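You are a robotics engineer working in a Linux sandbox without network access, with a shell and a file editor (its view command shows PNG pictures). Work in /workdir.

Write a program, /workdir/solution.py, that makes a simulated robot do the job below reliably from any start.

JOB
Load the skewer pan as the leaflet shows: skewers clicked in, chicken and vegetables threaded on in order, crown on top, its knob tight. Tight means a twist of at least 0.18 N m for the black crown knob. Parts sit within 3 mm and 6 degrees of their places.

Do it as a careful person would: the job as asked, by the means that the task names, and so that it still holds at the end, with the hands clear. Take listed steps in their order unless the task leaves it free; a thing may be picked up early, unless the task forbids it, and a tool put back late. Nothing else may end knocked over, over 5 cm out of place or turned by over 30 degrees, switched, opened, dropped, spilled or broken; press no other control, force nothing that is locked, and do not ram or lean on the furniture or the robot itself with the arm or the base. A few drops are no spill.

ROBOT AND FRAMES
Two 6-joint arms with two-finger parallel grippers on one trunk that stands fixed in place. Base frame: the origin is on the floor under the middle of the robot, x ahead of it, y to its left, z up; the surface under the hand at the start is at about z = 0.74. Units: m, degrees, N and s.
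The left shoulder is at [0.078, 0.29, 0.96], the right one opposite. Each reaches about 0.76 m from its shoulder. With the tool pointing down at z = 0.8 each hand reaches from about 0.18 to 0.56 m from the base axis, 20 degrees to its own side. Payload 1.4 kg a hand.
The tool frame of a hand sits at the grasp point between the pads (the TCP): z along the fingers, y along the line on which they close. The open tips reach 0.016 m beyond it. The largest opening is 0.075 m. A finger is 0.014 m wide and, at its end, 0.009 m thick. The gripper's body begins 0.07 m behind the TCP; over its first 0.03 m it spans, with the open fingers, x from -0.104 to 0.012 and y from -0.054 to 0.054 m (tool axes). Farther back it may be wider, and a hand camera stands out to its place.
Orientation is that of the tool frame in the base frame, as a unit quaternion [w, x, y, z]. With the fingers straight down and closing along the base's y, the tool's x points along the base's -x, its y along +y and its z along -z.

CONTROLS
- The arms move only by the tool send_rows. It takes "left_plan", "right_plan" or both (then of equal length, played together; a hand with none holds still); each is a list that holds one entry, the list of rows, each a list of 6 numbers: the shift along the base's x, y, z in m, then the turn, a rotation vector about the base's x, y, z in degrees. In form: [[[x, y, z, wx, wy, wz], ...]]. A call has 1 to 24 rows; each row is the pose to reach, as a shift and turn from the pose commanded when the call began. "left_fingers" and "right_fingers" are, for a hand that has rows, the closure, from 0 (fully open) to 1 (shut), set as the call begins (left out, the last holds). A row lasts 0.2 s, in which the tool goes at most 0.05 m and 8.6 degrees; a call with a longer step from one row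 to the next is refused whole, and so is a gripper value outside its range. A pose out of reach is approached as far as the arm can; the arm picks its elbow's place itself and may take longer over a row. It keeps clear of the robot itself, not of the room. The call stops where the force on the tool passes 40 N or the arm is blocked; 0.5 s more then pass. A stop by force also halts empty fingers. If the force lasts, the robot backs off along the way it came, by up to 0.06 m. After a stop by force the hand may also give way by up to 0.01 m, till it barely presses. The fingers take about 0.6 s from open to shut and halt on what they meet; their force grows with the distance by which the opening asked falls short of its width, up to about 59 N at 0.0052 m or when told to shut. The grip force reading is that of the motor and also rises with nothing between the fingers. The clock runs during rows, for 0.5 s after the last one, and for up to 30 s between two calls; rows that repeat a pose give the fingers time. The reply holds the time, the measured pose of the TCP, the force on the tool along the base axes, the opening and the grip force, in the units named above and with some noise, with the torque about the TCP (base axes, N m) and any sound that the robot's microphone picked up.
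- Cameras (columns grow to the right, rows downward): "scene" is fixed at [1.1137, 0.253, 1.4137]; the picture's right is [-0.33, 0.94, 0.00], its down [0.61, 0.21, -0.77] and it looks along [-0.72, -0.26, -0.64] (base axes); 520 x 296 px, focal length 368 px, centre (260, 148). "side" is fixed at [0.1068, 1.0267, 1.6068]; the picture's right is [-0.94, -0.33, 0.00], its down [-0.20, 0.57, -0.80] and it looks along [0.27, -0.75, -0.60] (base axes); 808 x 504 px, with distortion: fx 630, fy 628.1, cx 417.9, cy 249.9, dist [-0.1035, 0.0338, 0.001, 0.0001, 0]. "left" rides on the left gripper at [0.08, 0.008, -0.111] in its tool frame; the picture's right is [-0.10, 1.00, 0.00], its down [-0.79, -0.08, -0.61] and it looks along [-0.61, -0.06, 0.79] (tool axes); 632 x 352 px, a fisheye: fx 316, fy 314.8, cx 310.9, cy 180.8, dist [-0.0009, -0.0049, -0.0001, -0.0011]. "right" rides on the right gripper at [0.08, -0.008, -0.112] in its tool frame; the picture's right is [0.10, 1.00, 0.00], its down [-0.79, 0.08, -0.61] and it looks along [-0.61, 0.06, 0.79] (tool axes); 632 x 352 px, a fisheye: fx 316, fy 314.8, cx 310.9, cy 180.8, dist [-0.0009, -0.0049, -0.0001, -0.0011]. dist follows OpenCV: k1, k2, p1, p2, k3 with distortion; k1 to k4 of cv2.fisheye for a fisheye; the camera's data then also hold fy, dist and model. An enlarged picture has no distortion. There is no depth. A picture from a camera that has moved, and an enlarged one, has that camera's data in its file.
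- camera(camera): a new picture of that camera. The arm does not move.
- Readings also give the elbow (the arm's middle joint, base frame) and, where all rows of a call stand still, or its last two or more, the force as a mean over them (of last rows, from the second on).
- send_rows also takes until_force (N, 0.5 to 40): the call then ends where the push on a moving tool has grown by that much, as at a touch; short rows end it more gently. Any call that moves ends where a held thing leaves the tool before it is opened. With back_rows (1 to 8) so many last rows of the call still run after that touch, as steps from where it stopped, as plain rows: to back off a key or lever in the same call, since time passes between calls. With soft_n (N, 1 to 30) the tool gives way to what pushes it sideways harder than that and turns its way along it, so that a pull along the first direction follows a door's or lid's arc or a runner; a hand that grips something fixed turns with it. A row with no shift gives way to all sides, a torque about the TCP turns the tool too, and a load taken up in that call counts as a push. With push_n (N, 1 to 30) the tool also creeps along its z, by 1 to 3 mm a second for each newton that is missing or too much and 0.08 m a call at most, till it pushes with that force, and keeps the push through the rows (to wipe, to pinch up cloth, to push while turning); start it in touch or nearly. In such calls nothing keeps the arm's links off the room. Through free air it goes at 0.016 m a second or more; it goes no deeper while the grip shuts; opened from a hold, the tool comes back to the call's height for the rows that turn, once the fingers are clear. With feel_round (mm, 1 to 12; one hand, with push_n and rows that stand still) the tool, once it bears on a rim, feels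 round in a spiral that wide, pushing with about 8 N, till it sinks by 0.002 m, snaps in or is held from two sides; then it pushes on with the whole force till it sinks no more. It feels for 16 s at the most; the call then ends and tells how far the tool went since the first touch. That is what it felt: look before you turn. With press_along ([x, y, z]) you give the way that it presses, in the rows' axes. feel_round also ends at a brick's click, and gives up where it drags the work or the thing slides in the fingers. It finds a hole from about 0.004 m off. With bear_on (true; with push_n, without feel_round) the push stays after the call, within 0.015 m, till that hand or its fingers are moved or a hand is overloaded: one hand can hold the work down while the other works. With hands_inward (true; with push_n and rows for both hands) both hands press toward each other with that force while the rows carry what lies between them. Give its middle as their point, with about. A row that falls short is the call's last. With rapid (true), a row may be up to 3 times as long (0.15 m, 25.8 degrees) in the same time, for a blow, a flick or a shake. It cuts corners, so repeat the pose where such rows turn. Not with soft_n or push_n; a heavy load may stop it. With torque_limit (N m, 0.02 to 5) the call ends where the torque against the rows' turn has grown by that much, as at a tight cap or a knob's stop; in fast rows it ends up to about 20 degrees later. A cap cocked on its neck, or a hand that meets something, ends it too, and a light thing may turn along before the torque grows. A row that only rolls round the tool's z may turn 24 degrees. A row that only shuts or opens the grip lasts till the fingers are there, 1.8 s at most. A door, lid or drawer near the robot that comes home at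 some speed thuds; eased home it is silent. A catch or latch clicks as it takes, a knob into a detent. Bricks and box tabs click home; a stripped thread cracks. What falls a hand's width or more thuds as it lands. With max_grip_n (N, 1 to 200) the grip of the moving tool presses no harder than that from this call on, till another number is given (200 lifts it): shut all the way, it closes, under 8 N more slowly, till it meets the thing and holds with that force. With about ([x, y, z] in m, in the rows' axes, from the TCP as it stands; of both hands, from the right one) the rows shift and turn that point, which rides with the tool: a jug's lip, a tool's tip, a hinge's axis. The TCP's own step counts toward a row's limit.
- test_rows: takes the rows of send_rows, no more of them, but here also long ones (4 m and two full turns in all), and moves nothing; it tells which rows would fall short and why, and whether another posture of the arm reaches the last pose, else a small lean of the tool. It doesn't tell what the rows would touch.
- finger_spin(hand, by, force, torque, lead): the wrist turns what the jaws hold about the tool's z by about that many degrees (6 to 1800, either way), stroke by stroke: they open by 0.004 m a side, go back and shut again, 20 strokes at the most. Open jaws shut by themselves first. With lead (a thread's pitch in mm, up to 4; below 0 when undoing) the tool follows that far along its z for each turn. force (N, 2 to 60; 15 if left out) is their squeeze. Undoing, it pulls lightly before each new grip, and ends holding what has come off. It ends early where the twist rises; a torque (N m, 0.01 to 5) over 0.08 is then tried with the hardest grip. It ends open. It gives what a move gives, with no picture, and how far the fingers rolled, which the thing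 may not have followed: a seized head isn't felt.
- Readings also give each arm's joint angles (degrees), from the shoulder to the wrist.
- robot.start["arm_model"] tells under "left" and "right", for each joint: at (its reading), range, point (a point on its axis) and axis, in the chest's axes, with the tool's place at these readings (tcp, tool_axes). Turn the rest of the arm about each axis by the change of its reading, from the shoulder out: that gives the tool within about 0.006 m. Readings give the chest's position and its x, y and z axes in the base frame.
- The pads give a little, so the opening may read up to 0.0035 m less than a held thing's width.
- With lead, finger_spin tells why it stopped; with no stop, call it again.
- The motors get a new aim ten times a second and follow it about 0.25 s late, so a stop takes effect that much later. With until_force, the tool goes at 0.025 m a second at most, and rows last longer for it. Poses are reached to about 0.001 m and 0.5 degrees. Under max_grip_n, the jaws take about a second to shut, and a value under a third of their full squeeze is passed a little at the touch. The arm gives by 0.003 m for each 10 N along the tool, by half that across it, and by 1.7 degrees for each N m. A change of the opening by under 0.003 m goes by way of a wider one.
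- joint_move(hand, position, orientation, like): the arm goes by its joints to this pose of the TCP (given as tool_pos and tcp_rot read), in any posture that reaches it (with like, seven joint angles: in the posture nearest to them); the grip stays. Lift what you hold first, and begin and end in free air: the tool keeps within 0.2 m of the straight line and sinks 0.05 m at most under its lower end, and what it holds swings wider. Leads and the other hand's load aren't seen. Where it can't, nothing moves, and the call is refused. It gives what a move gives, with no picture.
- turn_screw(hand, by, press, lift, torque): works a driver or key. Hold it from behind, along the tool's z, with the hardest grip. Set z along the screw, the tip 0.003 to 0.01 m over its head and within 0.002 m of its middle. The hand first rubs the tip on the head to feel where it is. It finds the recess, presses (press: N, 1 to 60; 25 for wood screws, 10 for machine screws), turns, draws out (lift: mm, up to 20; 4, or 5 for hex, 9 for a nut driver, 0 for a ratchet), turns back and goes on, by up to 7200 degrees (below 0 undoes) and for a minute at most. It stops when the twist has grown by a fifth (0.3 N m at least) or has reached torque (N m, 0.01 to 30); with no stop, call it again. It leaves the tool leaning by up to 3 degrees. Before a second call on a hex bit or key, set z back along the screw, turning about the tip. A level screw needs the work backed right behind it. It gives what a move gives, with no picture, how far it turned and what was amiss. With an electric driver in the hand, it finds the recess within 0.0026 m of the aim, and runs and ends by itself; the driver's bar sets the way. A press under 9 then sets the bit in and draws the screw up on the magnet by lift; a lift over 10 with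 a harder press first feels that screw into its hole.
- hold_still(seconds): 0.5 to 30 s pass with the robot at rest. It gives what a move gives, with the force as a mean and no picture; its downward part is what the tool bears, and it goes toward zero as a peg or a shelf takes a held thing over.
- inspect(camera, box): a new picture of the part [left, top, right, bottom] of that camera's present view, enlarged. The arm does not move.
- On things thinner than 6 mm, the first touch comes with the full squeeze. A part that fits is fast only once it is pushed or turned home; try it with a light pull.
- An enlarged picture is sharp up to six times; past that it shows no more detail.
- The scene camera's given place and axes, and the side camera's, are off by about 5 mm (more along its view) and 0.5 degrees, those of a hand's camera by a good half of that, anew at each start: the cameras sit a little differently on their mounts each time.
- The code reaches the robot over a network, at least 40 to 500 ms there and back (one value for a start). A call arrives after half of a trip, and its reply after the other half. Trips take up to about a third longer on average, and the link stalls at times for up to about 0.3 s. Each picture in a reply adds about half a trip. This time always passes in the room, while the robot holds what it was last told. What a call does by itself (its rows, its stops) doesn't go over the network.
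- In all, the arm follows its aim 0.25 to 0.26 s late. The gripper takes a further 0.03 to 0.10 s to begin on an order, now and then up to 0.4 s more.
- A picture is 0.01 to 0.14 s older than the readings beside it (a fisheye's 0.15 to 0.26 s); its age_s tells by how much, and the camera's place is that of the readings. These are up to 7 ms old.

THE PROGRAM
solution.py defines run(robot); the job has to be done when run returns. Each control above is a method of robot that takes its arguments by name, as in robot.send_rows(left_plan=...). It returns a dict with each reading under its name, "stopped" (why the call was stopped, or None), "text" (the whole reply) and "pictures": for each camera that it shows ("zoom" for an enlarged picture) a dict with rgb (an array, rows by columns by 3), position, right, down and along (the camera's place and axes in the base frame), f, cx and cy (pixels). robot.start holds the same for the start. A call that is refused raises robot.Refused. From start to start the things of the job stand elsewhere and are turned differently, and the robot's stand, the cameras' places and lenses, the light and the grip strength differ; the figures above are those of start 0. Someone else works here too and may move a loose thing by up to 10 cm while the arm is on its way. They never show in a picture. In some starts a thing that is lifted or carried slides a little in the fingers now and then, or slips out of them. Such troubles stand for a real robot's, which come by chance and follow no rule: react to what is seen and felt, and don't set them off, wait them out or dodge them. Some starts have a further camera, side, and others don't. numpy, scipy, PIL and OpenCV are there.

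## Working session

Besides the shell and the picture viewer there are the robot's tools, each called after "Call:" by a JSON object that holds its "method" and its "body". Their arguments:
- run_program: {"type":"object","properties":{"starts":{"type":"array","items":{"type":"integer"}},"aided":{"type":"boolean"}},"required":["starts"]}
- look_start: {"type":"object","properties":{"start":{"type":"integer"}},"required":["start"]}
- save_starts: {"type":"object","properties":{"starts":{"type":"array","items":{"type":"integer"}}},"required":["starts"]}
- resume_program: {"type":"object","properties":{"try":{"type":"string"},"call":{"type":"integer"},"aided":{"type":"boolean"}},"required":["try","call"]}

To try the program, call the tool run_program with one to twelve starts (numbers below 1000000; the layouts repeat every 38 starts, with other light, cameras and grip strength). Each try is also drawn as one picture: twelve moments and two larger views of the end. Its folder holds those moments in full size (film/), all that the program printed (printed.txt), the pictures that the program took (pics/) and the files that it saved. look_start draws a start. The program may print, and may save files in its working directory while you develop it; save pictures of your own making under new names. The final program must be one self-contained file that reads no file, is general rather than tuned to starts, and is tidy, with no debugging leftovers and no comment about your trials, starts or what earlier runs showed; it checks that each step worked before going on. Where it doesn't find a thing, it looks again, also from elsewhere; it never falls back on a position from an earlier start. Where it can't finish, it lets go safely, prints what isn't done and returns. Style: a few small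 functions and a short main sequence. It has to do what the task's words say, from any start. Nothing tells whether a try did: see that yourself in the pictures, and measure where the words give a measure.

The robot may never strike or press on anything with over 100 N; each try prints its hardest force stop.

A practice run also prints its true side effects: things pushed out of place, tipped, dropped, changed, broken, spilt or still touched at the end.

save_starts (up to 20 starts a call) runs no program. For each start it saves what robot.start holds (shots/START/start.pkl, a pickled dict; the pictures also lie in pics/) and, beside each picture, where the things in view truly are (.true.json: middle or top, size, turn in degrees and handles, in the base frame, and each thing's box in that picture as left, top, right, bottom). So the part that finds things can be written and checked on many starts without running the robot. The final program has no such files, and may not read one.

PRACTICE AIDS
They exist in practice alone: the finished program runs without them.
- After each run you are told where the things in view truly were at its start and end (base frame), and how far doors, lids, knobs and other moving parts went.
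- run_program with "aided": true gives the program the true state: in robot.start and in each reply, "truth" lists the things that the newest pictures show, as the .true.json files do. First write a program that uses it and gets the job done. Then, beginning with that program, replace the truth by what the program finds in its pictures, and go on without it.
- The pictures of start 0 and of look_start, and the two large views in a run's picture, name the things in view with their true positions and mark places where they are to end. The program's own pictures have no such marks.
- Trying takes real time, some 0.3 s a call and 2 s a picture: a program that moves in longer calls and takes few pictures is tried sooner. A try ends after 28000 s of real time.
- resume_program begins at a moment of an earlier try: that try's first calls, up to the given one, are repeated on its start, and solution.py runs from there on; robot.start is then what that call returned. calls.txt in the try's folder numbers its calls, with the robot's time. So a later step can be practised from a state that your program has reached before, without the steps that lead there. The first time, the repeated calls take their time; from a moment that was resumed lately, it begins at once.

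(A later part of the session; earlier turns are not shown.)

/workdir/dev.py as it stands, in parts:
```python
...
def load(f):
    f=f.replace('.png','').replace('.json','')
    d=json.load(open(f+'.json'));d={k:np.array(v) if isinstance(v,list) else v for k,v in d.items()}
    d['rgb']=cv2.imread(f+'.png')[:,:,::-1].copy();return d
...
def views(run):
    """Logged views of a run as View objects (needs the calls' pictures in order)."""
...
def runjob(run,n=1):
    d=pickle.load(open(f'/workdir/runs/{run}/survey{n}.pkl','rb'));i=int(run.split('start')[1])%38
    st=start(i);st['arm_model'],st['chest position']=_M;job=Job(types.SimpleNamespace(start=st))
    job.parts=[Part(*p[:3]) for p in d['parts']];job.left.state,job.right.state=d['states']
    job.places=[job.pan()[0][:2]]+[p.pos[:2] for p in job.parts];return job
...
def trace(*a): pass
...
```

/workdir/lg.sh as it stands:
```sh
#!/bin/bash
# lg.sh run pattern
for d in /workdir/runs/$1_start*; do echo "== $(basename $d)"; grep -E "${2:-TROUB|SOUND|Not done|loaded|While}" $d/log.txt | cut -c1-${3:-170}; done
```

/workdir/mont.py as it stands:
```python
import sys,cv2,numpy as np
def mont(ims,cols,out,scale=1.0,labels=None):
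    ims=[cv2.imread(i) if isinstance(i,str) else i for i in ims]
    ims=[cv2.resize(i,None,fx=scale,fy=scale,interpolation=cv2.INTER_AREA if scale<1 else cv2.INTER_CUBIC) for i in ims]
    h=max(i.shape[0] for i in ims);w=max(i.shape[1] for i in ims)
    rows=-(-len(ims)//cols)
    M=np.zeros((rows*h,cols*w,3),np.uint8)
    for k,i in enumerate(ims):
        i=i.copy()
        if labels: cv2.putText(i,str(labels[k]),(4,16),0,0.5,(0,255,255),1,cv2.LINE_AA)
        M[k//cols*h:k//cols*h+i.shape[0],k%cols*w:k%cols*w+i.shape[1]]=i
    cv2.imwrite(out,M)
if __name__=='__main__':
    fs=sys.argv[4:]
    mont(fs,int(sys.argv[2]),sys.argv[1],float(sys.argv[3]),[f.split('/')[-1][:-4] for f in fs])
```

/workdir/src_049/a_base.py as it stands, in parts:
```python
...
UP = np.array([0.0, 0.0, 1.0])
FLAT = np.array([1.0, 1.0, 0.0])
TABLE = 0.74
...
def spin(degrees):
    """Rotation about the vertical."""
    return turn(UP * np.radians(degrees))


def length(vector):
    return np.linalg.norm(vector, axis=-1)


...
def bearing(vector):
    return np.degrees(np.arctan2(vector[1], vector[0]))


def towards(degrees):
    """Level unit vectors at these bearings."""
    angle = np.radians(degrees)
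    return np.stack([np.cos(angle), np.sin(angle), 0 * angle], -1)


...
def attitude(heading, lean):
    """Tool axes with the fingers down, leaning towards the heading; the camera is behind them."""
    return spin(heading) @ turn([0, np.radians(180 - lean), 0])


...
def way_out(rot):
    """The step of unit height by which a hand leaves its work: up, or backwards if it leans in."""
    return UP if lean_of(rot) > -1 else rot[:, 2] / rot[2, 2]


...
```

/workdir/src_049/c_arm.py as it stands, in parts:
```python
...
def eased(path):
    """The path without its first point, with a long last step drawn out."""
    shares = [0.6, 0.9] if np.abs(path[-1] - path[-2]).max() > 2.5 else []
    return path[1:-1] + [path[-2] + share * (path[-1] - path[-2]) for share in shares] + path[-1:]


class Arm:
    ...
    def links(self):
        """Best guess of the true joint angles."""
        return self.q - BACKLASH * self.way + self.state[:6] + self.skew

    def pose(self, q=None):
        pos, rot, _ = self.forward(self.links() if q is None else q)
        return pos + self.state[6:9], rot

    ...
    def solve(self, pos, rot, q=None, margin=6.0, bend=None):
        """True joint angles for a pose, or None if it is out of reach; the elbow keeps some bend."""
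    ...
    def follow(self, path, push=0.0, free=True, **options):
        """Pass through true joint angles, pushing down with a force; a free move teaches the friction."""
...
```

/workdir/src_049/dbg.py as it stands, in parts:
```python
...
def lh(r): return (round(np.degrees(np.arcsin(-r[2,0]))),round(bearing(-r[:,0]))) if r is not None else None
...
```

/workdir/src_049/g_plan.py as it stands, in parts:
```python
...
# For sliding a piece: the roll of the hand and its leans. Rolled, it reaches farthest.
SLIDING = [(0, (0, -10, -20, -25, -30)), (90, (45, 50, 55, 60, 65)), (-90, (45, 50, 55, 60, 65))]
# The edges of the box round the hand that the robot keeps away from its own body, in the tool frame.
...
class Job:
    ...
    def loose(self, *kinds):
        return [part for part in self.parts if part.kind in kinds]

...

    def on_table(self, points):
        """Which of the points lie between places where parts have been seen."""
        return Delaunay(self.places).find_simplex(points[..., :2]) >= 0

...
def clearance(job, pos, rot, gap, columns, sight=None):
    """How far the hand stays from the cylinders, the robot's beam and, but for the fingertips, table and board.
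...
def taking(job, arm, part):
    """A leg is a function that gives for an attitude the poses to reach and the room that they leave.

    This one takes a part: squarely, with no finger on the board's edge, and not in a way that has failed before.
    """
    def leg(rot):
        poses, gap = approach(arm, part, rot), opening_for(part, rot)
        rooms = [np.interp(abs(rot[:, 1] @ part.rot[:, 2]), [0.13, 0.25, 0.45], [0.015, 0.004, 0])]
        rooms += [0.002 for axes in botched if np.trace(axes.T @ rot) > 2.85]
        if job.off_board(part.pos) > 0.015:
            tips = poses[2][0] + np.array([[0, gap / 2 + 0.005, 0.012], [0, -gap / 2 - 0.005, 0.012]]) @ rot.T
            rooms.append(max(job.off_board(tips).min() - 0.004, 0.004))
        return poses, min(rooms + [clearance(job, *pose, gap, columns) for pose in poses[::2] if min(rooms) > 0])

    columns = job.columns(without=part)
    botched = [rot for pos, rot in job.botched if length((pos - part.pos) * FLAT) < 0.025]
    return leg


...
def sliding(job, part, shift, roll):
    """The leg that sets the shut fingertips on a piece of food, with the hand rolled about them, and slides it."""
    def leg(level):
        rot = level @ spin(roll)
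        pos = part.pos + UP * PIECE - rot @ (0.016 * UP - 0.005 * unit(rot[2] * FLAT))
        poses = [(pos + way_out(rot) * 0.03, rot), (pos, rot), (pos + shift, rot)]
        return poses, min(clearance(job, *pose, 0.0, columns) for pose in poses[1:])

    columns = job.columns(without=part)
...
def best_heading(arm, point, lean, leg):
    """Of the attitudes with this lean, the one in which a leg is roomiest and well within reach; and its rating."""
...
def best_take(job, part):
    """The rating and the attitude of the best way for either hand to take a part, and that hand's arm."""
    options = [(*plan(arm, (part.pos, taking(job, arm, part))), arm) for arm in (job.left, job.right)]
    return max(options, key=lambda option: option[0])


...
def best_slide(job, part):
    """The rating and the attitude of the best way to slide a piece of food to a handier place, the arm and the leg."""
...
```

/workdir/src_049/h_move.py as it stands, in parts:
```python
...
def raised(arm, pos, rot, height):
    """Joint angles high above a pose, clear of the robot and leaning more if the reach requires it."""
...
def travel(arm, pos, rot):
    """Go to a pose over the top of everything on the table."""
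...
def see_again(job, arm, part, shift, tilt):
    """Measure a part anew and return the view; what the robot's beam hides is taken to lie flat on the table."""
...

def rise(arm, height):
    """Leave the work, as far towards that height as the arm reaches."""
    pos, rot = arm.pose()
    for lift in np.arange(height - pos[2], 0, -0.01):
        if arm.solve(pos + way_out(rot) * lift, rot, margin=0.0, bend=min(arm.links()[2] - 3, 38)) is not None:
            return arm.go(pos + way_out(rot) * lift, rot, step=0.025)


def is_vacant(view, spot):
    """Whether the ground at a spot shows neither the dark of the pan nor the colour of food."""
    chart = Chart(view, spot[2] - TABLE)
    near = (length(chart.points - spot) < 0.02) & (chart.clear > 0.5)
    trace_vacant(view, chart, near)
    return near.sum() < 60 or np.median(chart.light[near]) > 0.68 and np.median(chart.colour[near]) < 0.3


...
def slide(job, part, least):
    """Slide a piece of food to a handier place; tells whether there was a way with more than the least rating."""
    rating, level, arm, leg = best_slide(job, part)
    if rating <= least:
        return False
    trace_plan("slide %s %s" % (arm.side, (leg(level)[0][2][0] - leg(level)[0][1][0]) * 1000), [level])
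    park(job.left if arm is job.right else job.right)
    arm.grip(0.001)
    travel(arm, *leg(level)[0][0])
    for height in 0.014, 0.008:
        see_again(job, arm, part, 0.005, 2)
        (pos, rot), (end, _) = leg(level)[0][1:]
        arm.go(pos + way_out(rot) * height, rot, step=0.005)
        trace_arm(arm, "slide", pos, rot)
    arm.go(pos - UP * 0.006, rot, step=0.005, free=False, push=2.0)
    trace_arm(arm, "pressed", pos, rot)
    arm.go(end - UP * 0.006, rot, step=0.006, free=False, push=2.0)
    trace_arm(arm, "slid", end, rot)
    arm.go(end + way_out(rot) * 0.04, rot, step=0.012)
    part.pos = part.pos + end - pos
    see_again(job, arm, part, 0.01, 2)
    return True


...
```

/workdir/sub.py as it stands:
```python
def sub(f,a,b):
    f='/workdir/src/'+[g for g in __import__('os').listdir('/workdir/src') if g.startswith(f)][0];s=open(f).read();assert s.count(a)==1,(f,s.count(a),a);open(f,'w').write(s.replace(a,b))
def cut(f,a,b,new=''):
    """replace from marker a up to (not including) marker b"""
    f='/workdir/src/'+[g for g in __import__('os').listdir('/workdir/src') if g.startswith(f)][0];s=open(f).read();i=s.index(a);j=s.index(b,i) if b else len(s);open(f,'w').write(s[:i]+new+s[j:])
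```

```bash
cd /workdir; ./lg.sh 051 '^TROUB|CRASH|Not done|loaded|crack|pop|thud' 110; grep -E '^STEP|^plan|^PARTS' runs/051_start215/log.txt | tail -22 | cut -c1-200
```

```text
== 051_start200
The pan is loaded.
== 051_start202
TROUBLE the courgette is not where it was
The pan is loaded.
== 051_start203
TROUBLE the courgette is not where it was
The pan is loaded.
== 051_start205
TROUBLE no skewer is found within reach
TROUBLE no skewer is found within reach
TROUBLE no skewer is found within reach
TROUBLE no skewer is found within reach
TROUBLE no skewer is found within reach
TROUBLE no skewer is found within reach
Not done: skewer 2, skewer 1, skewer 3, squash on skewer 2, courgette on skewer 1, chicken on skewer 3, carrot
== 051_start206
TROUBLE the chicken is not where it was
The pan is loaded.
== 051_start207
The pan is loaded.
== 051_start210
TROUBLE the fingers do not get round the chicken
TROUBLE the carrot is not where it was
TROUBLE the crown is not where it was
The pan is loaded.
== 051_start211
The pan is loaded.
== 051_start214
TROUBLE the fingers do not get round the chicken
TROUBLE the right arm is held back by the robot's body
TROUBLE the carrot is not where it was
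TROUBLE the fingers do not get round the chicken
TROUBLE the fingers do not get round the chicken
TROUBLE the crown is not where it was
The pan is loaded.
== 051_start215
TROUBLE the pan is not where it was
TROUBLE the carrot is not where it was
TROUBLE the left arm was stopped: stopped in row 8 (left hand): the arm was blocked; the commanded pose is now
TROUBLE the left arm does not reach [0.7 0.1 0.8]
TROUBLE the left arm does not reach [0.7 0.1 0.8]
TROUBLE the left arm does not reach [0.7 0.1 0.8]
TROUBLE the left arm does not reach [0.7 0.1 0.8]
TROUBLE the left arm does not reach [0.7 0.1 0.8]
TROUBLE the left arm does not reach [0.7 0.1 0.8]
Not done: carrot on skewer 3, squash on skewer 1, crown, knob, tight
== 051_start219
TROUBLE the right arm was stopped: stopped in row 23 (right hand): the arm was blocked (arm near the robot's b
The pan is loaded.
== 051_start221
TROUBLE the pan is not where it was
The pan is loaded.
plan put [450.0 120.0 750.0] [(45, -30)]
plan courgette 8.1 [(35, 45)]
plan deliver [(35, 15)]
STEP squash on skewer 3 1462.1
plan squash 11.1 [(30, 60)]
plan deliver [(30, -15)]
STEP carrot on skewer 1 1516.2
plan pass left [(20, -15)]
PARTS 8 ['crow 0.77 t0 13', 'bloc 1.00 t0 [415.0 -99.0]', 'knob 0.79 t0 [484.0  12.0]', 'carr 0.70 t3 11', 'squa 0.84 t2 2', 'boar 0.73 t0 [512.0 223.0]', 'carr 0.80 t1 12', 'chic 0.80 t4 7']
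STEP carrot on skewer 1 1706.0
plan pass left [(15, -30)]
plan put [390.0  30.0 740.0] [(10, -45)]
plan carrot 14.5 [(15, 45)]
plan deliver [(14, 30)]
STEP chicken on skewer 2 1839.4
plan slide left [-58.0 -15.5   0.0] [(45, 15)]
plan pass left [(40, 0)]
plan put [390.0  30.0 740.0] [(35, -45)]
plan chicken 8.3 [(35, 90)]
plan deliver [(34, 14)]
STEP carrot on skewer 3 1988.5
plan slide left [-86.9 -23.3   0.0] [(45, -45)]
```

```bash
cd /workdir; tail -32 runs/051_start215/log.txt | grep -v Setback | cut -c1-230; grep -n -A32 '^def slide' src/h_move.py | grep -n trace; ls runs/051_start215/t*.jpg | tail -3; tail -16 runs/051_start215/calls.txt | tr '\n' ';'
```

```text
  [553] pan 0.96 [ 552.4 -127.3  739.8] [ -0.1   0.0 -95.5]
  hold t 1975.0 off [ 0.6  1.2 15.0] tilt [1.6 0.6] in hand [ 3.1 -0.0 14.3] F [14.5, 2.8, 2.2] gap 0.0391
  [554] chicken 0.92 [ 613.1 -132.6  879.8] [  -1.3    0.1 -119.1]
  [555] face 0.51 [ 613.7 -132.5  881.9] [  -2.9    0.1 -119.1]
  [556] pan 0.82 [ 553.3 -127.3  740.5] [  0.1  -0.1 -95.4]
  hold t 1978.9 off [ -1.1   0.6 -16.1] tilt [2.2 1.1] in hand [ 3.2  0.1 14.2] F [15.5, 3.9, 1.6] gap 0.0391
  drop 0.006 t 1978.9 p [ 608.1 -134.0  894.8] F [15.5, 3.9, 1.6] gap 0.0391 []
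  [557] chicken 0.74 [ 614.5 -132.1  838.1] [-0.2  0.5  0.0]
  [558] face 0.59 [ 614.5 -132.0  838.1] [-0.2  0.4  0.0]
STEP carrot on skewer 3 1988.5
plan slide left [-86.9 -23.3   0.0] [(45, -45)]
  LATE [-0.2 -1.5  2.8 -1.7  0.0  0.3] t 2013.5 p [682.4  62.2 808.7] F [-9.6, 3.0, 2.3] gap 0.0002 []
  [559] carrot 0.75 [708.3  59.0 752.4] [ 2.3 -0.5 -0.0]
  [560] face 0.80 [708.4  58.7 753.9] [-0.1 -0.5  0.0]
   SOUND 857 ['stopped in row 8 (left hand): the arm was blocked; the commanded pose is now the measured one']
TROUBLE the left arm was stopped: stopped in row 8 (left hand): the arm was blocked; the commanded pose is now the measured one
TROUBLE the left arm does not reach [0.7 0.1 0.8]
TROUBLE the left arm does not reach [0.7 0.1 0.8]
TROUBLE the left arm does not reach [0.7 0.1 0.8]
TROUBLE the left arm does not reach [0.7 0.1 0.8]
TROUBLE the left arm does not reach [0.7 0.1 0.8]
TROUBLE the left arm does not reach [0.7 0.1 0.8]
   SOUND 859 ['left hand out of reach, approached as far as the arm can: row 17 (row 17: joint 4 at its end (1 is at the shoulder); short by 0.007 m and 3.0 degrees)']
  LATE [-7.5 -5.6 10.9 -3.0 -1.4  6.1] t 2030.0 p [ 285.5  513.2 1014.0] F [8.7, 5.2, 3.0] gap 0.0002 ['left hand out of reach, approached as far as the arm can: row 17 (row 17: joint 4 at its end (1 is at the shoulder); short by 
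Not done: carrot on skewer 3, squash on skewer 1, crown, knob, tight
6:277-    trace_plan("slide %s %s" % (arm.side, (leg(level)[0][2][0] - leg(level)[0][1][0]) * 1000), [level])
14:285-        trace_arm(arm, "slide", pos, rot)
16:287-    trace_arm(arm, "pressed", pos, rot)
18:289-    trace_arm(arm, "slid", end, rot)
runs/051_start215/t558_face.jpg
runs/051_start215/t559_carrot.jpg
runs/051_start215/t560_face.jpg
845 1979.4 s inspect;846 1982.3 s send_rows;847 1983.6 s send_rows;848 1984.9 s send_rows;849 1985.5 s inspect;850 1988.5 s send_rows;851 2001.0 s send_rows;852 2002.7 s send_rows;853 2008.4 s send_rows;854 2013.5 s send_rows;855 2015.3 s send_rows;856 2016.0 s inspect;857 2019.5 s send_rows;858 2025.7 s send_rows;859 2030.0 s send_rows;860 2031.8 s send_rows;
```

```bash
cd /workdir; cat > t215.py <<'E'
from dev import *
import builtins;P=builtins.print
L=pickle.load(open('runs/051_start215/views.pkl','rb'));l=L[-1];P('q',l['q'],'state',l['state'][:6],l['state'][6:9]*1e3)
job=runjob('051_start215',2);job.stacks=[3,4,3];A=job.left;P('limits',A.limits.T.tolist())
c=[p for p in job.loose('carrot') if p.pos[0]>.68 and p.pos[1]<.1][0];P('carrot',c.pos*1e3)
job.parts=[p for p in job.parts if p is c or p.kind not in('carrot','chicken')]
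P('take',best_take(job,c)[0],lh(best_take(job,c)[1]))
r,level,arm,leg=best_slide(job,c);P('slide',r,lh(level),[arm.solve(*p,arm.middle,bend=20)[2].round() for p in leg(level)[0]])
shift=leg(level)[0][2][0]-leg(level)[0][1][0]
for roll in 90,-90,0:
  lg=sliding(job,c,shift,roll)
  for lean in 40,45,50,55,60,65:
    rt,rot=best_heading(A,c.pos,lean,lg)
    if rot is not None: P(roll,lean,'%.4f'%rt,lh(rot),'room %.4f'%lg(rot)[1],np.round(A.solve(*lg(rot)[0][1],A.middle,bend=20)))
    else: P(roll,lean,None,[(h,round(lg(attitude(h,lean))[1]*1e3)) for h in(-60,-45,-30,-15,0,15)])
E
python t215.py; grep -B1 -A14 'plan slide' runs/051_start215/log.txt | head -24 | cut -c1-150
```

```text
q [  19.27   72.78   46.84   18.87   71.82 -109.16] state [ 0.15 -0.14 -0.41 -4.85 -0.21 -1.96] [-22.94   1.48  13.26]
limits [[-148.0, 173.0], [-88.0, 118.0], [2.0, 175.0], [-88.0, 88.0], [2.0, 178.0], [-118.0, 118.0]]
carrot [691.75  62.63 744.20]
take 0.0003 None
slide 0.01471681085895444 (50, -30) [np.float64(58.0), np.float64(57.0), np.float64(79.0)]
90 40 0.0025 (40, -30) room 0.0150 [ 22.00  83.00  30.00  27.00  85.00 -96.00]
90 45 0.0106 (45, -30) room 0.0150 [ 22.00  76.00  47.00  12.00  84.00 -96.00]
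90 50 0.0147 (50, -30) room 0.0150 [ 22.00  74.00  57.00  -0.00  84.00 -95.00]
90 55 0.0148 (55, -15) room 0.0150 [ 26.00  76.00  56.00  -7.00  99.00 -84.00]
90 60 0.0097 (60, -45) room 0.0102 [  17.00   73.00   67.00  -17.00   66.00 -105.00]
90 65 0.0090 (65, -45) room 0.0094 [  17.00   74.00   70.00  -26.00   65.00 -103.00]
-90 40 0.0026 (40, 0) room 0.0150 [ 20.00  82.00  32.00  28.00 103.00 105.00]
-90 45 0.0107 (45, 0) room 0.0150 [ 20.00  76.00  48.00  13.00 104.00 105.00]
-90 50 0.0144 (50, 0) room 0.0150 [ 21.00  73.00  57.00   2.00 106.00 104.00]
-90 55 0.0114 (55, 0) room 0.0119 [ 21.00  72.00  64.00  -9.00 107.00 102.00]
-90 60 0.0094 (60, 0) room 0.0098 [ 21.00  73.00  68.00 -19.00 108.00 101.00]
-90 65 0.0068 (65, 0) room 0.0071 [ 22.00  74.00  71.00 -29.00 109.00  99.00]
0 40 None [(-60, 15), (-45, 15), (-30, 15), (-15, 15), (0, 15), (15, 15)]
0 45 None [(-60, 15), (-45, 15), (-30, 15), (-15, 15), (0, 15), (15, 15)]
0 50 None [(-60, 5), (-45, 5), (-30, 15), (-15, 13), (0, 8), (15, 8)]
0 55 0.0054 (55, -15) room 0.0081 [21.00 77.00 46.00  3.00 95.00  3.00]
0 60 None [(-60, -14), (-45, -7), (-30, -7), (-15, -7), (0, -8), (15, -7)]
0 65 None [(-60, -22), (-45, -22), (-30, -22), (-15, -22), (0, -22), (15, -22)]
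STEP courgette on skewer 2 1297.2
plan slide left [-90.0   0.0   0.0] [(55, 15)]
  [395] courgette 0.81 [763.4 302.4 751.0] [0.7 1.3 0.0]
  [396] face 0.94 [764.3 302.2 751.4] [-0.3  1.3 -0.0]
  slide t 1329.6 err [-2.6 -1.0  7.2] [ 0.1  1.1 -0.2] F [-14.6, -0.8, 4.7] gap 0.0004 []
  [397] courgette 0.78 [767.3 297.4 751.0] [ 0.2  1.6 -0.0]
  [398] face 0.90 [768.3 297.3 751.2] [-0.4  1.3 -0.0]
  LATE [ 0.0 -0.8  2.3 -0.0 -0.0  0.0] t 1332.2 p [760.2 295.6 795.1] F [-11.6, 1.7, 4.3] gap 0.0004 []
  slide t 1334.1 err [1.9 1.2 8.7] [0.1 0.3 0.2] F [-11.8, 1.3, 3.9] gap 0.0004 []
  pressed t 1335.9 err [ 2.2  0.7 -0.3] [-0.1 -1.3  0.5] F [-12.3, 0.5, 8.7] gap 0.0004 []
  slid t 1340.5 err [ 1.3  0.6 -1.3] [-0.0 -0.3  0.5] F [10.5, 1.4, -4.1] gap 0.0004 []
  [399] courgette 0.77 [682.8 298.7 750.6] [-0.5  1.4 -0.0]
  [400] face 0.90 [683.3 298.7 750.5] [-0.7  0.9 -0.0]
plan pass left [(45, 0)]
  [401] courgette 0.89 [679.9 302.7 751.4] [ 0.1  1.6 -0.0]
  [402] face 0.99 [680.1 302.7 751.6] [ 0.0  1.6 -0.0]
--
STEP chicken on skewer 2 1839.4
plan slide left [-58.0 -15.5   0.0] [(45, 15)]
  LATE [-0.7  1.1 -2.0  0.4 -0.7 -0.2] t 1861.2 p [698.3 377.0 809.3] F [-0.1, 1.6, 3.4] gap 0.0001 []
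  [522] chicken 0.74 [713.9 383.1 746.3] [-3.0  3.4  0.0]
  [523] face 0.79 [714.3 383.5 747.3] [-2.2  2.8  0.0]
  LATE [-0.0  1.1 -2.8  0.0 -0.0 -0.0] t 1865.9 p [698.0 379.0 790.6] F [-13.5, -2.9, 3.0] gap 0.0001 []
  slide t 1867.8 err [-8.0 -2.4  7.4] [0.2 1.3 0.2] F [-13.5, -3.7, 3.9] gap 0.0001 []
```

```bash
cd /workdir; grep -h 'plan slide' runs/04[4-9]*/log.txt runs/051*/log.txt | sed 's/.*\[(//' | cut -d, -f1 | sort | uniq -c | tr '\n' ';'; python - <<'E'
from sub import *
cut('h_','def rise(arm, height):','\n\n\ndef is_vacant','''def rise(arm, height):
    """Leave the work, as far towards that height as the arm reaches; places on the way may be out of reach."""
    def posture(lift):
        return arm.solve(pos + way_out(rot) * lift, rot, margin=0.0, bend=min(arm.links()[2] - 3, 38))

    pos, rot = arm.pose()
    for lift in np.arange(height - pos[2], 0, -0.01):
        if posture(lift) is not None:
            path = [posture(step) for step in np.linspace(0, lift, int(lift / 0.025) + 2)[1:]]
            return arm.follow(eased([arm.links()] + [q for q in path if q is not None]))''')
sub('g_','(90, (45, 50, 55, 60, 65)), (-90, (45, 50, 55, 60, 65))]','(90, (55, 50, 60, 45, 65)), (-90, (55, 50, 60, 45, 65))]')
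sub('g_','''    def on_table(self, points):''','''    def has_failed(self, part, rot):
        """Whether a hand has failed at this part in about this attitude."""
        return any(length((pos - part.pos) * FLAT) < 0.025 and np.trace(axes.T @ rot) > 2.85
                   for pos, axes in self.botched)

    def on_table(self, points):''')
sub('g_','''        rooms += [0.002 for axes in botched if np.trace(axes.T @ rot) > 2.85]
''','''        rooms += [0.002] * job.has_failed(part, rot)
''')
sub('g_','''    botched = [rot for pos, rot in job.botched if length((pos - part.pos) * FLAT) < 0.025]
''','')
sub('g_','''        return poses, min(clearance(job, *pose, 0.0, columns) for pose in poses[1:])
''','''        rooms = [clearance(job, *pose, 0.0, columns) for pose in poses[1:]]
        return poses, min(rooms) * (0.5 if job.has_failed(part, rot) else 1)
''')
sub('h_','''    travel(arm, *leg(level)[0][0])
''','''    job.botched.append((part.pos, leg(level)[0][0][1]))
    travel(arm, *leg(level)[0][0])
''')
sub('h_','''    see_again(job, arm, part, 0.01, 2)
''','''    see_again(job, arm, part, 0.01, 2)
    job.botched.pop()
''')
E
cat > tdead.py <<'E'
from dev import *
import builtins;P=builtins.print
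rng=np.random.default_rng(0);job=runjob('051_start215',2);n=bad=norise=0
while n<700:
    A=job.left if n%2 else job.right
    pos=A.base+rng.uniform(.12,.76)*towards(rng.uniform(-100,100))+UP*rng.uniform(.75,.93)
    if pos[0]<.15: continue
    roll=rng.choice([0,0,0,90,-90]);lean=rng.uniform(45,65) if roll else rng.uniform(-32,50)
    rot=attitude(bearing(pos-A.base)+rng.uniform(-125,125),lean)@spin(roll)
    q=A.solve(pos,rot,A.middle,margin=-.5,bend=6)
    if q is None: continue
    n+=1;A.q=q-A.state[:6];A.skew=np.zeros(6);got=[]
    A.follow=lambda path,**k:got.append(path)
    rise(A,TABLE+.22)
    if got:
        jump=np.abs(np.diff([q]+got[0],axis=0)).max();A.q=got[0][-1]-A.state[:6]
        if jump>25: P('jump',jump,np.round(q))
    else: norise+=1
    try: raised(A,*A.pose(),.97);raised(A,*A.pose(),1.0)
    except Trouble: bad+=1;P('BAD',np.round(A.links()),round(lean),roll,np.round(pos,2)) if bad<14 else 0
P(n,'bad',bad,'norise',norise)
E
python tdead.py; python t215.py | sed -n 5p
```

```text
      3 -10;      1 -20;      2 -30;      4 45;      5 50;      2 55;      1 60;BAD [ 60.00  37.00  73.00  88.00 131.00 116.00] 44 0 [ 0.32 -0.02  0.88]
BAD [ -71.00   53.00   63.00   82.00   53.00 -119.00] 41 0 [0.24 0.68 0.78]
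BAD [ -8.00  24.00 124.00  89.00 125.00  70.00] 64 -90 [ 0.15 -0.38  0.82]
BAD [  24.00   19.00  138.00   82.00  120.00 -107.00] 63 -90 [0.18 0.37 0.82]
BAD [ 15.00  37.00  92.00  59.00 105.00 121.00] 17 0 [ 0.44 -0.21  0.81]
BAD [ 45.00  -0.00 108.00  77.00  99.00 119.00] 10 0 [ 0.24 -0.11  0.89]
BAD [ -40.00   -2.00  115.00   81.00   61.00 -119.00] 32 0 [0.24 0.41 0.79]
BAD [-20.00  56.00  53.00  82.00 114.00 114.00] 26 0 [0.46 0.49 0.77]
BAD [-34.00  46.00  96.00  89.00 130.00  62.00] 61 -90 [ 0.20 -0.49  0.76]
BAD [ -5.00  38.00 101.00  88.00  39.00 -54.00] 64 90 [ 0.29 -0.22  0.80]
BAD [ 90.00  21.00 121.00  89.00 137.00  59.00] 64 -90 [ 0.16 -0.18  0.82]
BAD [ 42.00  20.00 128.00  81.00 135.00  59.00] 63 90 [0.18 0.30 0.82]
700 bad 12 norise 6
slide 0.01483318914104556 (55, -15) [np.float64(58.0), np.float64(56.0), np.float64(79.0)]
```

```bash
cd /workdir; ls; ls src; grep -n "raised(" src/*.py; cat mk.sh; cat src/mk.sh 2>/dev/null
```

```text
a.log
b.log
bm.py
bm2.py
cls0.py
cls1.py
cls2.py
ctx.sh
dev.py
e1.py
e2.py
e3.py
e4.py
e5.py
e6.py
e7.py
e8.py
ed.py
ed10.py
exp.py
exp2.py
exp3.py
exp4.py
exp_fr.py
exp_hard.py
final.py
final_049.py
food.pkl
g3.py
g4.py
g5.py
g6.py
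k4.py
k5.py
k6.py
k7.py
k8.py
kd.pkl
lastzoom.py
lay.py
leaf.pkl
leaf.py
leaf2.py
lg.sh
mk.sh
mkset.py
mont.py
mv.py
o.py
o1.txt
o2.txt
old
old_arm.py
old_vis.py
p1.py
pics
q1.py
q2.py
reach.py
rim1.py
rim2.py
rim3.py
runs
s1.py
s2.py
s2a.log
s2b.log
s3.py
s4.py
s5.py
s6.py
s7.py
setA.pkl
setB.pkl
setb.py
shots
simplan.py
slipview.py
solution.py
src
src_029
src_040
src_044
src_046
src_047
src_048
src_049
st1.py
st2.py
start0
stress.py
stress2.py
stress_a.log
stress_b.log
sub.py
t1.py
t2.py
t215.py
t3.py
t4.py
t5.py
t_17.py
t_ch.py
t_hard.py
t_hard2.py
t_pm.py
tdead.py
tm.py
top.log
vk.py
a_base.py
b_view.py
c_arm.py
d_shapes.py
dbg.py
e_find.py
f_search.py
g_plan.py
h_move.py
i_survey.py
j_steps.py
src/h_move.py:11:def raised(arm, pos, rot, height):
src/h_move.py:29:    arm.swing(raised(arm, *arm.pose(), height), raised(arm, pos, rot, height), end)
src/i_survey.py:17:        arm.swing(raised(arm, *arm.pose(), 1.0), raised(arm, pos, attitude(side * heading, lean), 1.05))
src/i_survey.py:31:            arm.swing(raised(arm, *arm.pose(), 0.99), q)
#!/bin/bash
cd /workdir; cat src/[a-z]_*.py src/dbg.py ${1:-exp.py} > solution.py; python -c "import ast;ast.parse(open('solution.py').read())"
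```

```bash
cd /workdir; cat src/h_move.py; cat tdead.py; sed -n 1,60p src/i_survey.py
```

```text
# ---------------------------------------------------------------- handling

HANDOVER = np.array([0.33, 0.02, TABLE])
SQUEEZE = {"skewer": 200, "knob": 30}
# Where a part that does not go on is tried next: along and across the hand's heading, in units of its tolerance.
ASIDES = [(0, 0, 0), (1, 0, 0), (-1, 0, 0), (0, 1, 0), (0, -1, 0), (2, 0, 0), (-2, 0, 0)]


def raised(arm, pos, rot, height):
    """Joint angles high above a pose, clear of the robot and leaning more if the reach requires it."""
    out = (pos - arm.base) * FLAT
    pos = at_height(arm.base + unit(out) * max(length(out), 0.25), max(height, pos[2]))
    for more in range(0, 70, 4):
        lean = turn(np.cross(unit(out), UP) * np.radians(more))
        q = arm.solve(pos - unit(out) * 0.0004 * more, lean @ rot, arm.middle, margin=3.0, bend=42)
        if q is not None:
            return q
    raise Trouble("the %s arm does not reach over %s" % (arm.side, np.round(pos, 2)))


def travel(arm, pos, rot):
    """Go to a pose over the top of everything on the table."""
    height = 1.0 if arm.held and arm.held.kind == "skewer" else 0.97
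    end = arm.solve(pos, rot, arm.middle, margin=0.0)
    if end is None:
        raise Trouble("the %s arm does not reach %s" % (arm.side, np.round(pos, 2)))
    arm.swing(raised(arm, *arm.pose(), height), raised(arm, pos, rot, height), end)


def park(arm):
    outward = np.sign(arm.base[1]) * (50 if arm.side == "left" else 20)
    pos = arm.base + 0.28 * towards(outward) + UP
    if length(arm.pose()[0] - pos) > 0.03:
        travel(arm, pos, attitude(outward, 0))


def carry(job, arm, pos, rot):
    """Bring the held part to a pose, low over the table for as far as that way is clear."""
    (start, axes), path, radius = arm.pose(), [arm.links()], max(radius for _, radius in arm.held.columns())
    foot = start + axes @ arm.held.middle() - UP * arm.held.extent(axes)
    way, swing, lift = (pos - start) * FLAT, turn_of(rot @ axes.T), UP * (TABLE + 0.055 - foot[2])
    columns = job.columns() + [0, 0, 0, 0.02]
    count = int(max(length(way) / 0.035, np.degrees(length(swing)) / 6.5)) + 1
    for share in np.arange(1, count + 1) / count if abs(lift[2]) < 0.03 and arm.held.kind != "skewer" else []:
        pose = start + way * share + lift, turn(swing * share) @ axes
        room = room_at(foot + way * share, columns[columns[:, 2] > TABLE + 0.043]) - radius
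        if min(room, clearance(job, *pose, arm.gap, columns)) < 0.01 or (q := arm.solve(*pose, path[-1])) is None:
            break
        path.append(q)
    if len(path) > 1:
        arm.follow(eased(path))
    if len(path) > count:
        arm.go(pos, rot)
    else:
        travel(arm, pos, rot)


def see_again(job, arm, part, shift, tilt):
    """Measure a part anew and return the view; what the robot's beam hides is taken to lie flat on the table."""
    view = arm.look(part.pos + UP * 0.018, 0.07 if part.kind == "crown" else 0.045 + shift)
    inward = lean_of(arm.pose()[1]) < -5
    hidden = inward and not view.shows(part.pos + [-0.01, 0, 0.018])
    if not hidden and not (measure(view, part, shift, tilt) and (shift < 0.006 or part.support > 0.45)):
        raise Trouble("the %s is not where it was" % part.kind)
    if inward and part.pos[0] < BEAM[0] + 0.06 and job.off_board(part.pos) > 0.025:
        part.pos = at_height(view.point(view.pixels(part.middle()), TABLE + part.size()[1] / 2), TABLE)
        part.rot = spin(bearing(part.rot[:, 0]))
    return view


def grasp(job, arm, part, rot):
    """Look at a part, bring the fingers round it and close them; a way that fails is kept in mind."""
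    def miss(shift, tilt):
        """See the part anew; how far the hand is from where it should take it."""
        view = see_again(job, arm, part, shift, tilt)
        if part.kind in FOOD and shift > 0.005 and -1 < lean_of(rot) < 32 and not looks_like(view, part, arm.grey):
            raise Trouble("the %s is something else" % part.kind)
        trace_arm(arm, "grasp", grasp_point(part, rot), rot)
        return arm.pose()[0] - grasp_point(part, rot)

    park(job.left if arm is job.right else job.right)
    arm.opening = opening_for(part, rot)
    job.botched.append((part.pos, rot))
    travel(arm, *approach(arm, part, rot)[0])
    miss(0.007, 6 if part.kind in FOOD else 2)
    arm.go(*approach(arm, part, rot)[1])
    for _ in range(3):
        arm.lower(grasp_point(part, rot) + way_out(rot) * 0.01, rot)
        left = miss(0.003, 2)
        if left[2] > 0.018 and arm.reply[arm.side + "_wrist_force"][2] > 10:
            raise Trouble("the hand meets something beside the %s" % part.kind)
        if length(left - way_out(rot) * left[2]) < 0.0025:
            break
    for deeper in 0.001, 0.005:
        arm.go(grasp_point(part, rot) - way_out(rot) * deeper, rot, step=0.005, free=False)
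        if (left := miss(0.002, 2))[2] < 0.003:
            break
    if length(left) > 0.009 or left[2] > 0.007:
        raise Trouble("the fingers do not get round the %s" % part.kind)
    arm.grip(0, max_grip_n=SQUEEZE.get(part.kind, 45))
    if not grips(arm, part):
        arm.grip(opening_for(part))
        raise Trouble("the fingers have missed the %s" % part.kind)
    pos, axes = arm.pose()
    aside = (grasp_point(part, axes) - pos) @ axes * [0, 1, 0]
    arm.held = Part(part.kind, (part.pos - pos) @ axes - aside, axes.T @ part.rot)
    arm.held.support = 0.7


def take(job, arm, part, rot):
    """Grasp a part, lift it and make sure that it has come along."""
    grasp(job, arm, part, rot)
    job.parts.remove(part)
    arm.go(arm.pose()[0] + (UP if part.kind == "skewer" else way_out(rot)) * 0.035, rot, step=0.012)
    trace_arm(arm, "lifted")
    if not grips(arm, part):
        raise Trouble("the %s has not come along" % part.kind)
    job.botched.pop()


def grips(arm, part):
    """Whether the opening is that of fingers which hold the part."""
    return max(2 * part.size()[0] - 0.009, 0.002) < arm.gap < 2 * part.size()[0] + 0.006


def holding(arm, pos, rot):
    """The pose of the tool that gives the held part this position with the tool turned so."""
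    return pos - rot @ arm.held.pos, rot


def upright(job, arm, rot):
    """The nearest attitude in which the held part stands upright, the crown with its eyelets over the skewers."""
    axis = rot @ arm.held.rot[:, 2]
    rot = turn(unit(np.cross(axis, UP)) * np.arccos(min(axis[2], 1))) @ rot
    twist = bearing(job.pan()[1][:, 0]) - bearing(rot @ arm.held.rot[:, 0])
    return spin((twist + 60) % 120 - 60) @ rot if arm.held.kind == "crown" else rot


def offset(arm, seat):
    pos, rot = arm.pose()
    return pos + rot @ arm.held.pos - seat


def check(job, arm, close=True):
    """See the held part and the pan in one picture; tells whether the pan was seen."""
    view = arm.look(offset(arm, -UP * 0.005), 0.07 if arm.held.kind == "crown" else 0.05) if close else arm.look()
    measure_held(arm, view)
    return sight_pan(job, arm, view, 0.0003 if close else 0.002)


def line_up(job, spot, rot, tolerance):
    """Bring the held part to hover just over spot(); returns the attitude in which it is upright there."""
    arm = job.right
    for height in [0.014] + [0.008] * 5:
        if length(turn_of(upright(job, arm, rot) @ rot.T)) > np.radians(15):
            raise Trouble("the %s has turned in the fingers" % arm.held.kind)
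        rot = upright(job, arm, rot)
        arm.lower(*holding(arm, spot() + UP * height, rot))
        if not check(job, arm) and not check(job, arm, close=False):
            raise Trouble("the pan is not where it was")
        trace_hold(arm, spot())
        if height < 0.01 and length(offset(arm, spot()) * FLAT) < tolerance:
            break
    return rot


def slip_on(job, seat, rot, entry, depth, tolerance, home=lambda rot: True):
    """Line the held part up over seat() and lower it; it meets its counterpart at entry, and is in after depth.

    home(rot) then makes it fast and tells whether that worked. Returns the attitude of the tool.
    """
    arm = job.right
    carry(job, arm, *holding(arm, seat() + UP * (entry + 0.034), rot))
    if not check(job, arm, close=False):
        raise Trouble("the pan is not where it was")
    for aside in tolerance * np.array(ASIDES) @ spin(bearing(rot[:, 0])).T:
        rot = line_up(job, lambda: seat() + aside + UP * entry, rot, tolerance)
        arm.go(*holding(arm, seat() + aside + UP * (entry - 1.5 * depth - 0.007), rot), step=0.0042, free=False)
        check(job, arm)
        trace_hold(arm, seat() + UP * entry)
        off, tilt = offset(arm, seat()), arm.held.tilt(arm.pose()[1])
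        if off[2] < entry - depth and length(off * FLAT) < 0.004 and tilt < 10 and home(rot):
            return rot
        arm.go(arm.pose()[0] + UP * (entry + 0.015 - offset(arm, seat())[2]), rot, step=0.008, free=False)
    raise Trouble("the %s does not go on" % arm.held.kind)


def stuck(arm):
    """Whether the held part stays down when it is pulled lightly."""
    pos, rot = arm.pose()
    arm.follow(arm.straight(pos + UP * 0.013, rot, 0.004), free=False)
    trace_arm(arm, "pulled", pos, rot)
    return arm.pose()[0][2] < pos[2] + 0.0045


def press(arm, pos, rot, force):
    arm.follow(arm.straight(pos, rot)[-1:] * 2, push=force, free=False)


def clutch(job, rot, leg):
    """Take hold of the pan or of a skewer in it, at the first pose of a leg."""
    if rot is None:
        raise Trouble("there is no way to take hold in the pan")
    trace_plan("clutch", [rot])
    park(job.left)
    arm = job.right
    arm.opening, hold = PINCH, leg(rot)[0][0][0] - job.pan()[0]
    travel(arm, job.pan()[0] + hold + UP * 0.08, rot)
    for height, doubt in (0.055, 0.002), (0, 0.0005):
        if not sight_pan(job, arm, arm.look(), doubt):
            raise Trouble("the pan is not where it was")
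        arm.lower(job.pan()[0] + hold + UP * height, rot)
        trace_arm(arm, "clutch", job.pan()[0] + hold + UP * height, rot)
    if length(arm.pose()[0] - job.pan()[0] - hold) > 0.008:
        raise Trouble("the fingers are in the way of something")
    arm.grip(0, max_grip_n=200)


def let_go(arm):
    """Ease off and open the fingers where they are."""
    arm.follow([arm.links()], free=False)
    arm.grip(min(arm.gap + 0.022, OPENING))
    arm.held = None


def rise(arm, height):
    """Leave the work, as far towards that height as the arm reaches; places on the way may be out of reach."""
    def posture(lift):
        return arm.solve(pos + way_out(rot) * lift, rot, margin=0.0, bend=min(arm.links()[2] - 3, 38))

    pos, rot = arm.pose()
    for lift in np.arange(height - pos[2], 0, -0.01):
        if posture(lift) is not None:
            path = [posture(step) for step in np.linspace(0, lift, int(lift / 0.025) + 2)[1:]]
            return arm.follow(eased([arm.links()] + [q for q in path if q is not None]))


def is_vacant(view, spot):
    """Whether the ground at a spot shows neither the dark of the pan nor the colour of food."""
    chart = Chart(view, spot[2] - TABLE)
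    near = (length(chart.points - spot) < 0.02) & (chart.clear > 0.5)
    trace_vacant(view, chart, near)
    return near.sum() < 60 or np.median(chart.light[near]) > 0.68 and np.median(chart.colour[near]) < 0.3


def set_down(job, arm, spot, rot):
    """Put the held part down on a spot; if it is tilted, it tips flat as the fingers open."""
    held = arm.held
    pos = spot + UP * (held.extent(rot) + SPIGOT * (held.kind == "skewer")) - rot @ held.middle()
    carry(job, arm, pos + UP * 0.04, rot)
    if len(job.occupied) < 3 and not is_vacant(overview(arm), spot):
        job.occupied.append([*spot, 0.02])
        raise Trouble("something lies where the %s was to go" % held.kind)
    arm.lower(pos + way_out(rot) * 0.01, rot)
    arm.go(pos - UP * 0.002, rot, step=0.005, free=False)
    part = Part(held.kind, at_height(offset(arm, ORIGIN), spot[2]), spin(bearing(arm.pose()[1] @ held.rot[:, 0])))
    let_go(arm)
    job.parts.append(part)
    rise(arm, TABLE + 0.08)


def put_aside(job, arm, spots=()):
    """Lay the held part flat on one of these spots, or else on any free one."""
    spots = list(spots) + free_spots(job, arm.held, HANDOVER) + free_spots(job, arm.held, arm.pose()[0] * FLAT)
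    for spot, tilt in product(spots, (7, 20, 38) if arm.held.kind in FOOD else (7,)):
        leans = [lean for lean in LEANS if arm.held.tilt(attitude(0, lean)) < tilt]
        _, rot = plan(arm, (spot, putting(job, arm.held, spot, TABLE + 0.08)), leans=leans)
        if rot is not None:
            trace_plan("put " + str(spot * 1000), [rot])
            return set_down(job, arm, spot, rot)
    raise Trouble("there is no room to put the %s down" % arm.held.kind)


def slide(job, part, least):
    """Slide a piece of food to a handier place; tells whether there was a way with more than the least rating."""
    rating, level, arm, leg = best_slide(job, part)
    if rating <= least:
        return False
    trace_plan("slide %s %s" % (arm.side, (leg(level)[0][2][0] - leg(level)[0][1][0]) * 1000), [level])
    park(job.left if arm is job.right else job.right)
    arm.grip(0.001)
    job.botched.append((part.pos, leg(level)[0][0][1]))
    travel(arm, *leg(level)[0][0])
    for height in 0.014, 0.008:
        see_again(job, arm, part, 0.005, 2)
        (pos, rot), (end, _) = leg(level)[0][1:]
        arm.go(pos + way_out(rot) * height, rot, step=0.005)
        trace_arm(arm, "slide", pos, rot)
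    arm.go(pos - UP * 0.006, rot, step=0.005, free=False, push=2.0)
    trace_arm(arm, "pressed", pos, rot)
    arm.go(end - UP * 0.006, rot, step=0.006, free=False, push=2.0)
    trace_arm(arm, "slid", end, rot)
    arm.go(end + way_out(rot) * 0.04, rot, step=0.012)
    part.pos = part.pos + end - pos
    see_again(job, arm, part, 0.01, 2)
    job.botched.pop()
    return True


def shift_part(job, parts, spots):
    """Carry whichever of the parts either hand takes best to one of spots(part); tells whether that could be done."""
    options = [(*best_take(job, part), part) for part in parts]
    for rating, rot, arm, part in sorted(options, key=lambda option: -option[0]):
        if rating < 0.006 and part.kind in FOOD and spots(part) and slide(job, part, 1.5 * rating):
            _, rot, arm = best_take(job, part)
        if rot is not None and (goals := spots(part)):
            if part.kind not in FOOD:
                _, rot, arm = best_pass(job, part, goals) or (rating, rot, arm)
            trace_plan("pass " + arm.side, [rot])
            take(job, arm, part, rot)
            put_aside(job, arm, goals)
            return True
    return False


def uncover(job, part):
    """Move away a small neighbour that keeps the hands from a part; tells whether that could be done."""
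    near = sorted(job.without(part).loose("knob", *FOOD), key=lambda other: length(other.pos - part.pos))[:4]
    for count, other in enumerate(near if best_take(job, part)[1] is None else [], 1):
        if best_take(job.without(*near[:count]), part)[1] is not None:
            return shift_part(job, [other], lambda _: free_spots(job, other, HANDOVER, np.array([[*part.pos, 0.15]])))
    return False
from dev import *
import builtins;P=builtins.print
rng=np.random.default_rng(0);job=runjob('051_start215',2);n=bad=norise=0
while n<700:
    A=job.left if n%2 else job.right
    pos=A.base+rng.uniform(.12,.76)*towards(rng.uniform(-100,100))+UP*rng.uniform(.75,.93)
    if pos[0]<.15: continue
    roll=rng.choice([0,0,0,90,-90]);lean=rng.uniform(45,65) if roll else rng.uniform(-32,50)
    rot=attitude(bearing(pos-A.base)+rng.uniform(-125,125),lean)@spin(roll)
    q=A.solve(pos,rot,A.middle,margin=-.5,bend=6)
    if q is None: continue
    n+=1;A.q=q-A.state[:6];A.skew=np.zeros(6);got=[]
    A.follow=lambda path,**k:got.append(path)
    rise(A,TABLE+.22)
    if got:
        jump=np.abs(np.diff([q]+got[0],axis=0)).max();A.q=got[0][-1]-A.state[:6]
        if jump>25: P('jump',jump,np.round(q))
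    else: norise+=1
    try: raised(A,*A.pose(),.97);raised(A,*A.pose(),1.0)
    except Trouble: bad+=1;P('BAD',np.round(A.links()),round(lean),roll,np.round(pos,2)) if bad<14 else 0
P(n,'bad',bad,'norise',norise)


# ---------------------------------------------------------------- surveying

# Places of the left hand (x, y), its heading and its lean; the right hand's are mirrored.
OVERLOOKS = [(0.48, 0.28, -110, -25), (0.42, 0.08, -110, -20), (0.32, 0.2, -100, -25), (0.36, 0.42, -90, -25),
             (0.48, 0.12, 90, -25)]
# Views of the pan: the hand's heading beside the way from its shoulder, its lean and its height.
PAN_VIEWS = [(0, 10, 1.02), (-45, 0, 1.0), (-15, 30, 1.02), (45, 0, 1.0), (15, 20, 1.08), (0, 15, 1.0)]


def overlooks(job, arm):
    """Take the camera over its half of the table, from other places in each survey, and yield the views."""
    side = np.sign(arm.base[1])
    for x, y, heading, lean in OVERLOOKS:
        pos = np.array([x, side * y, 1.05]) + 0.05 * min(job.surveys, 1) * towards(110.0 * job.surveys)
        arm.swing(raised(arm, *arm.pose(), 1.0), raised(arm, pos, attitude(side * heading, lean), 1.05))
        yield overview(arm)


def calibrate(job, arm):
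    """Learn from several views of the pan where the hand and its camera truly are; returns the views that show it."""
    arm.cov[:15, :15] += 0.2 * arm.first_cov[:15, :15]
    middle, views = np.r_[arm.state[15:17], TABLE], []
    for swerve, lean, height in PAN_VIEWS:
        poses = (viewpoint(arm, middle + UP * 0.03, attitude(bearing(middle - arm.base) + swerve, lean + more), height)
                 for more in range(0, 50, 5))
        postures = (arm.solve(pos, rot, arm.middle) for pos, rot in poses if length((pos - arm.base) * FLAT) > 0.2)
        q = next((q for q in postures if q is not None), None)
        if q is not None:
            arm.swing(raised(arm, *arm.pose(), 0.99), q)
            view = overview(arm)
            found = None if views else spot_pan(job, view, middle)
            if found and arm is job.right:
                arm.expect_pan(*found, 0.04)
            if (views or found or arm is job.left) and sight_pan(job, arm, view, found=found):
                views.append(view)
    arm.calibrated |= len(views) > 2
    return views


def find_pan(job):
    """Search for the pan, calibrate the right arm by it and tell by the handle which socket is which."""
    park(job.left)
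    arm = job.right
    views = calibrate(job, arm) if arm.calibrated else []
    if len(views) < 3 and (found := next(filter(None, (spot_pan(job, view) for view in overlooks(job, arm))), None)):
        arm.expect_pan(*found, 0.04)
        views = calibrate(job, arm)
    if len(views) < 3:
        raise Trouble("the pan is not found")
    pos, rot = job.pan()
    votes = [sum(locate(view, handle_shape, pos, rot @ spin(third), [0.002] * 3 + [0.1, 0.1, 1])[2] for view in views)
             for third in (0, 120, 240)]
    trace_arm(job.right, "votes %s" % np.round(votes, 1))
    arm.state[17] += 120 * np.argmax(np.add(votes, [max(job.stacks) >= 0, 0, 0]))


def hide_stacks(job, view):
    for index, count in enumerate(job.stacks):
```

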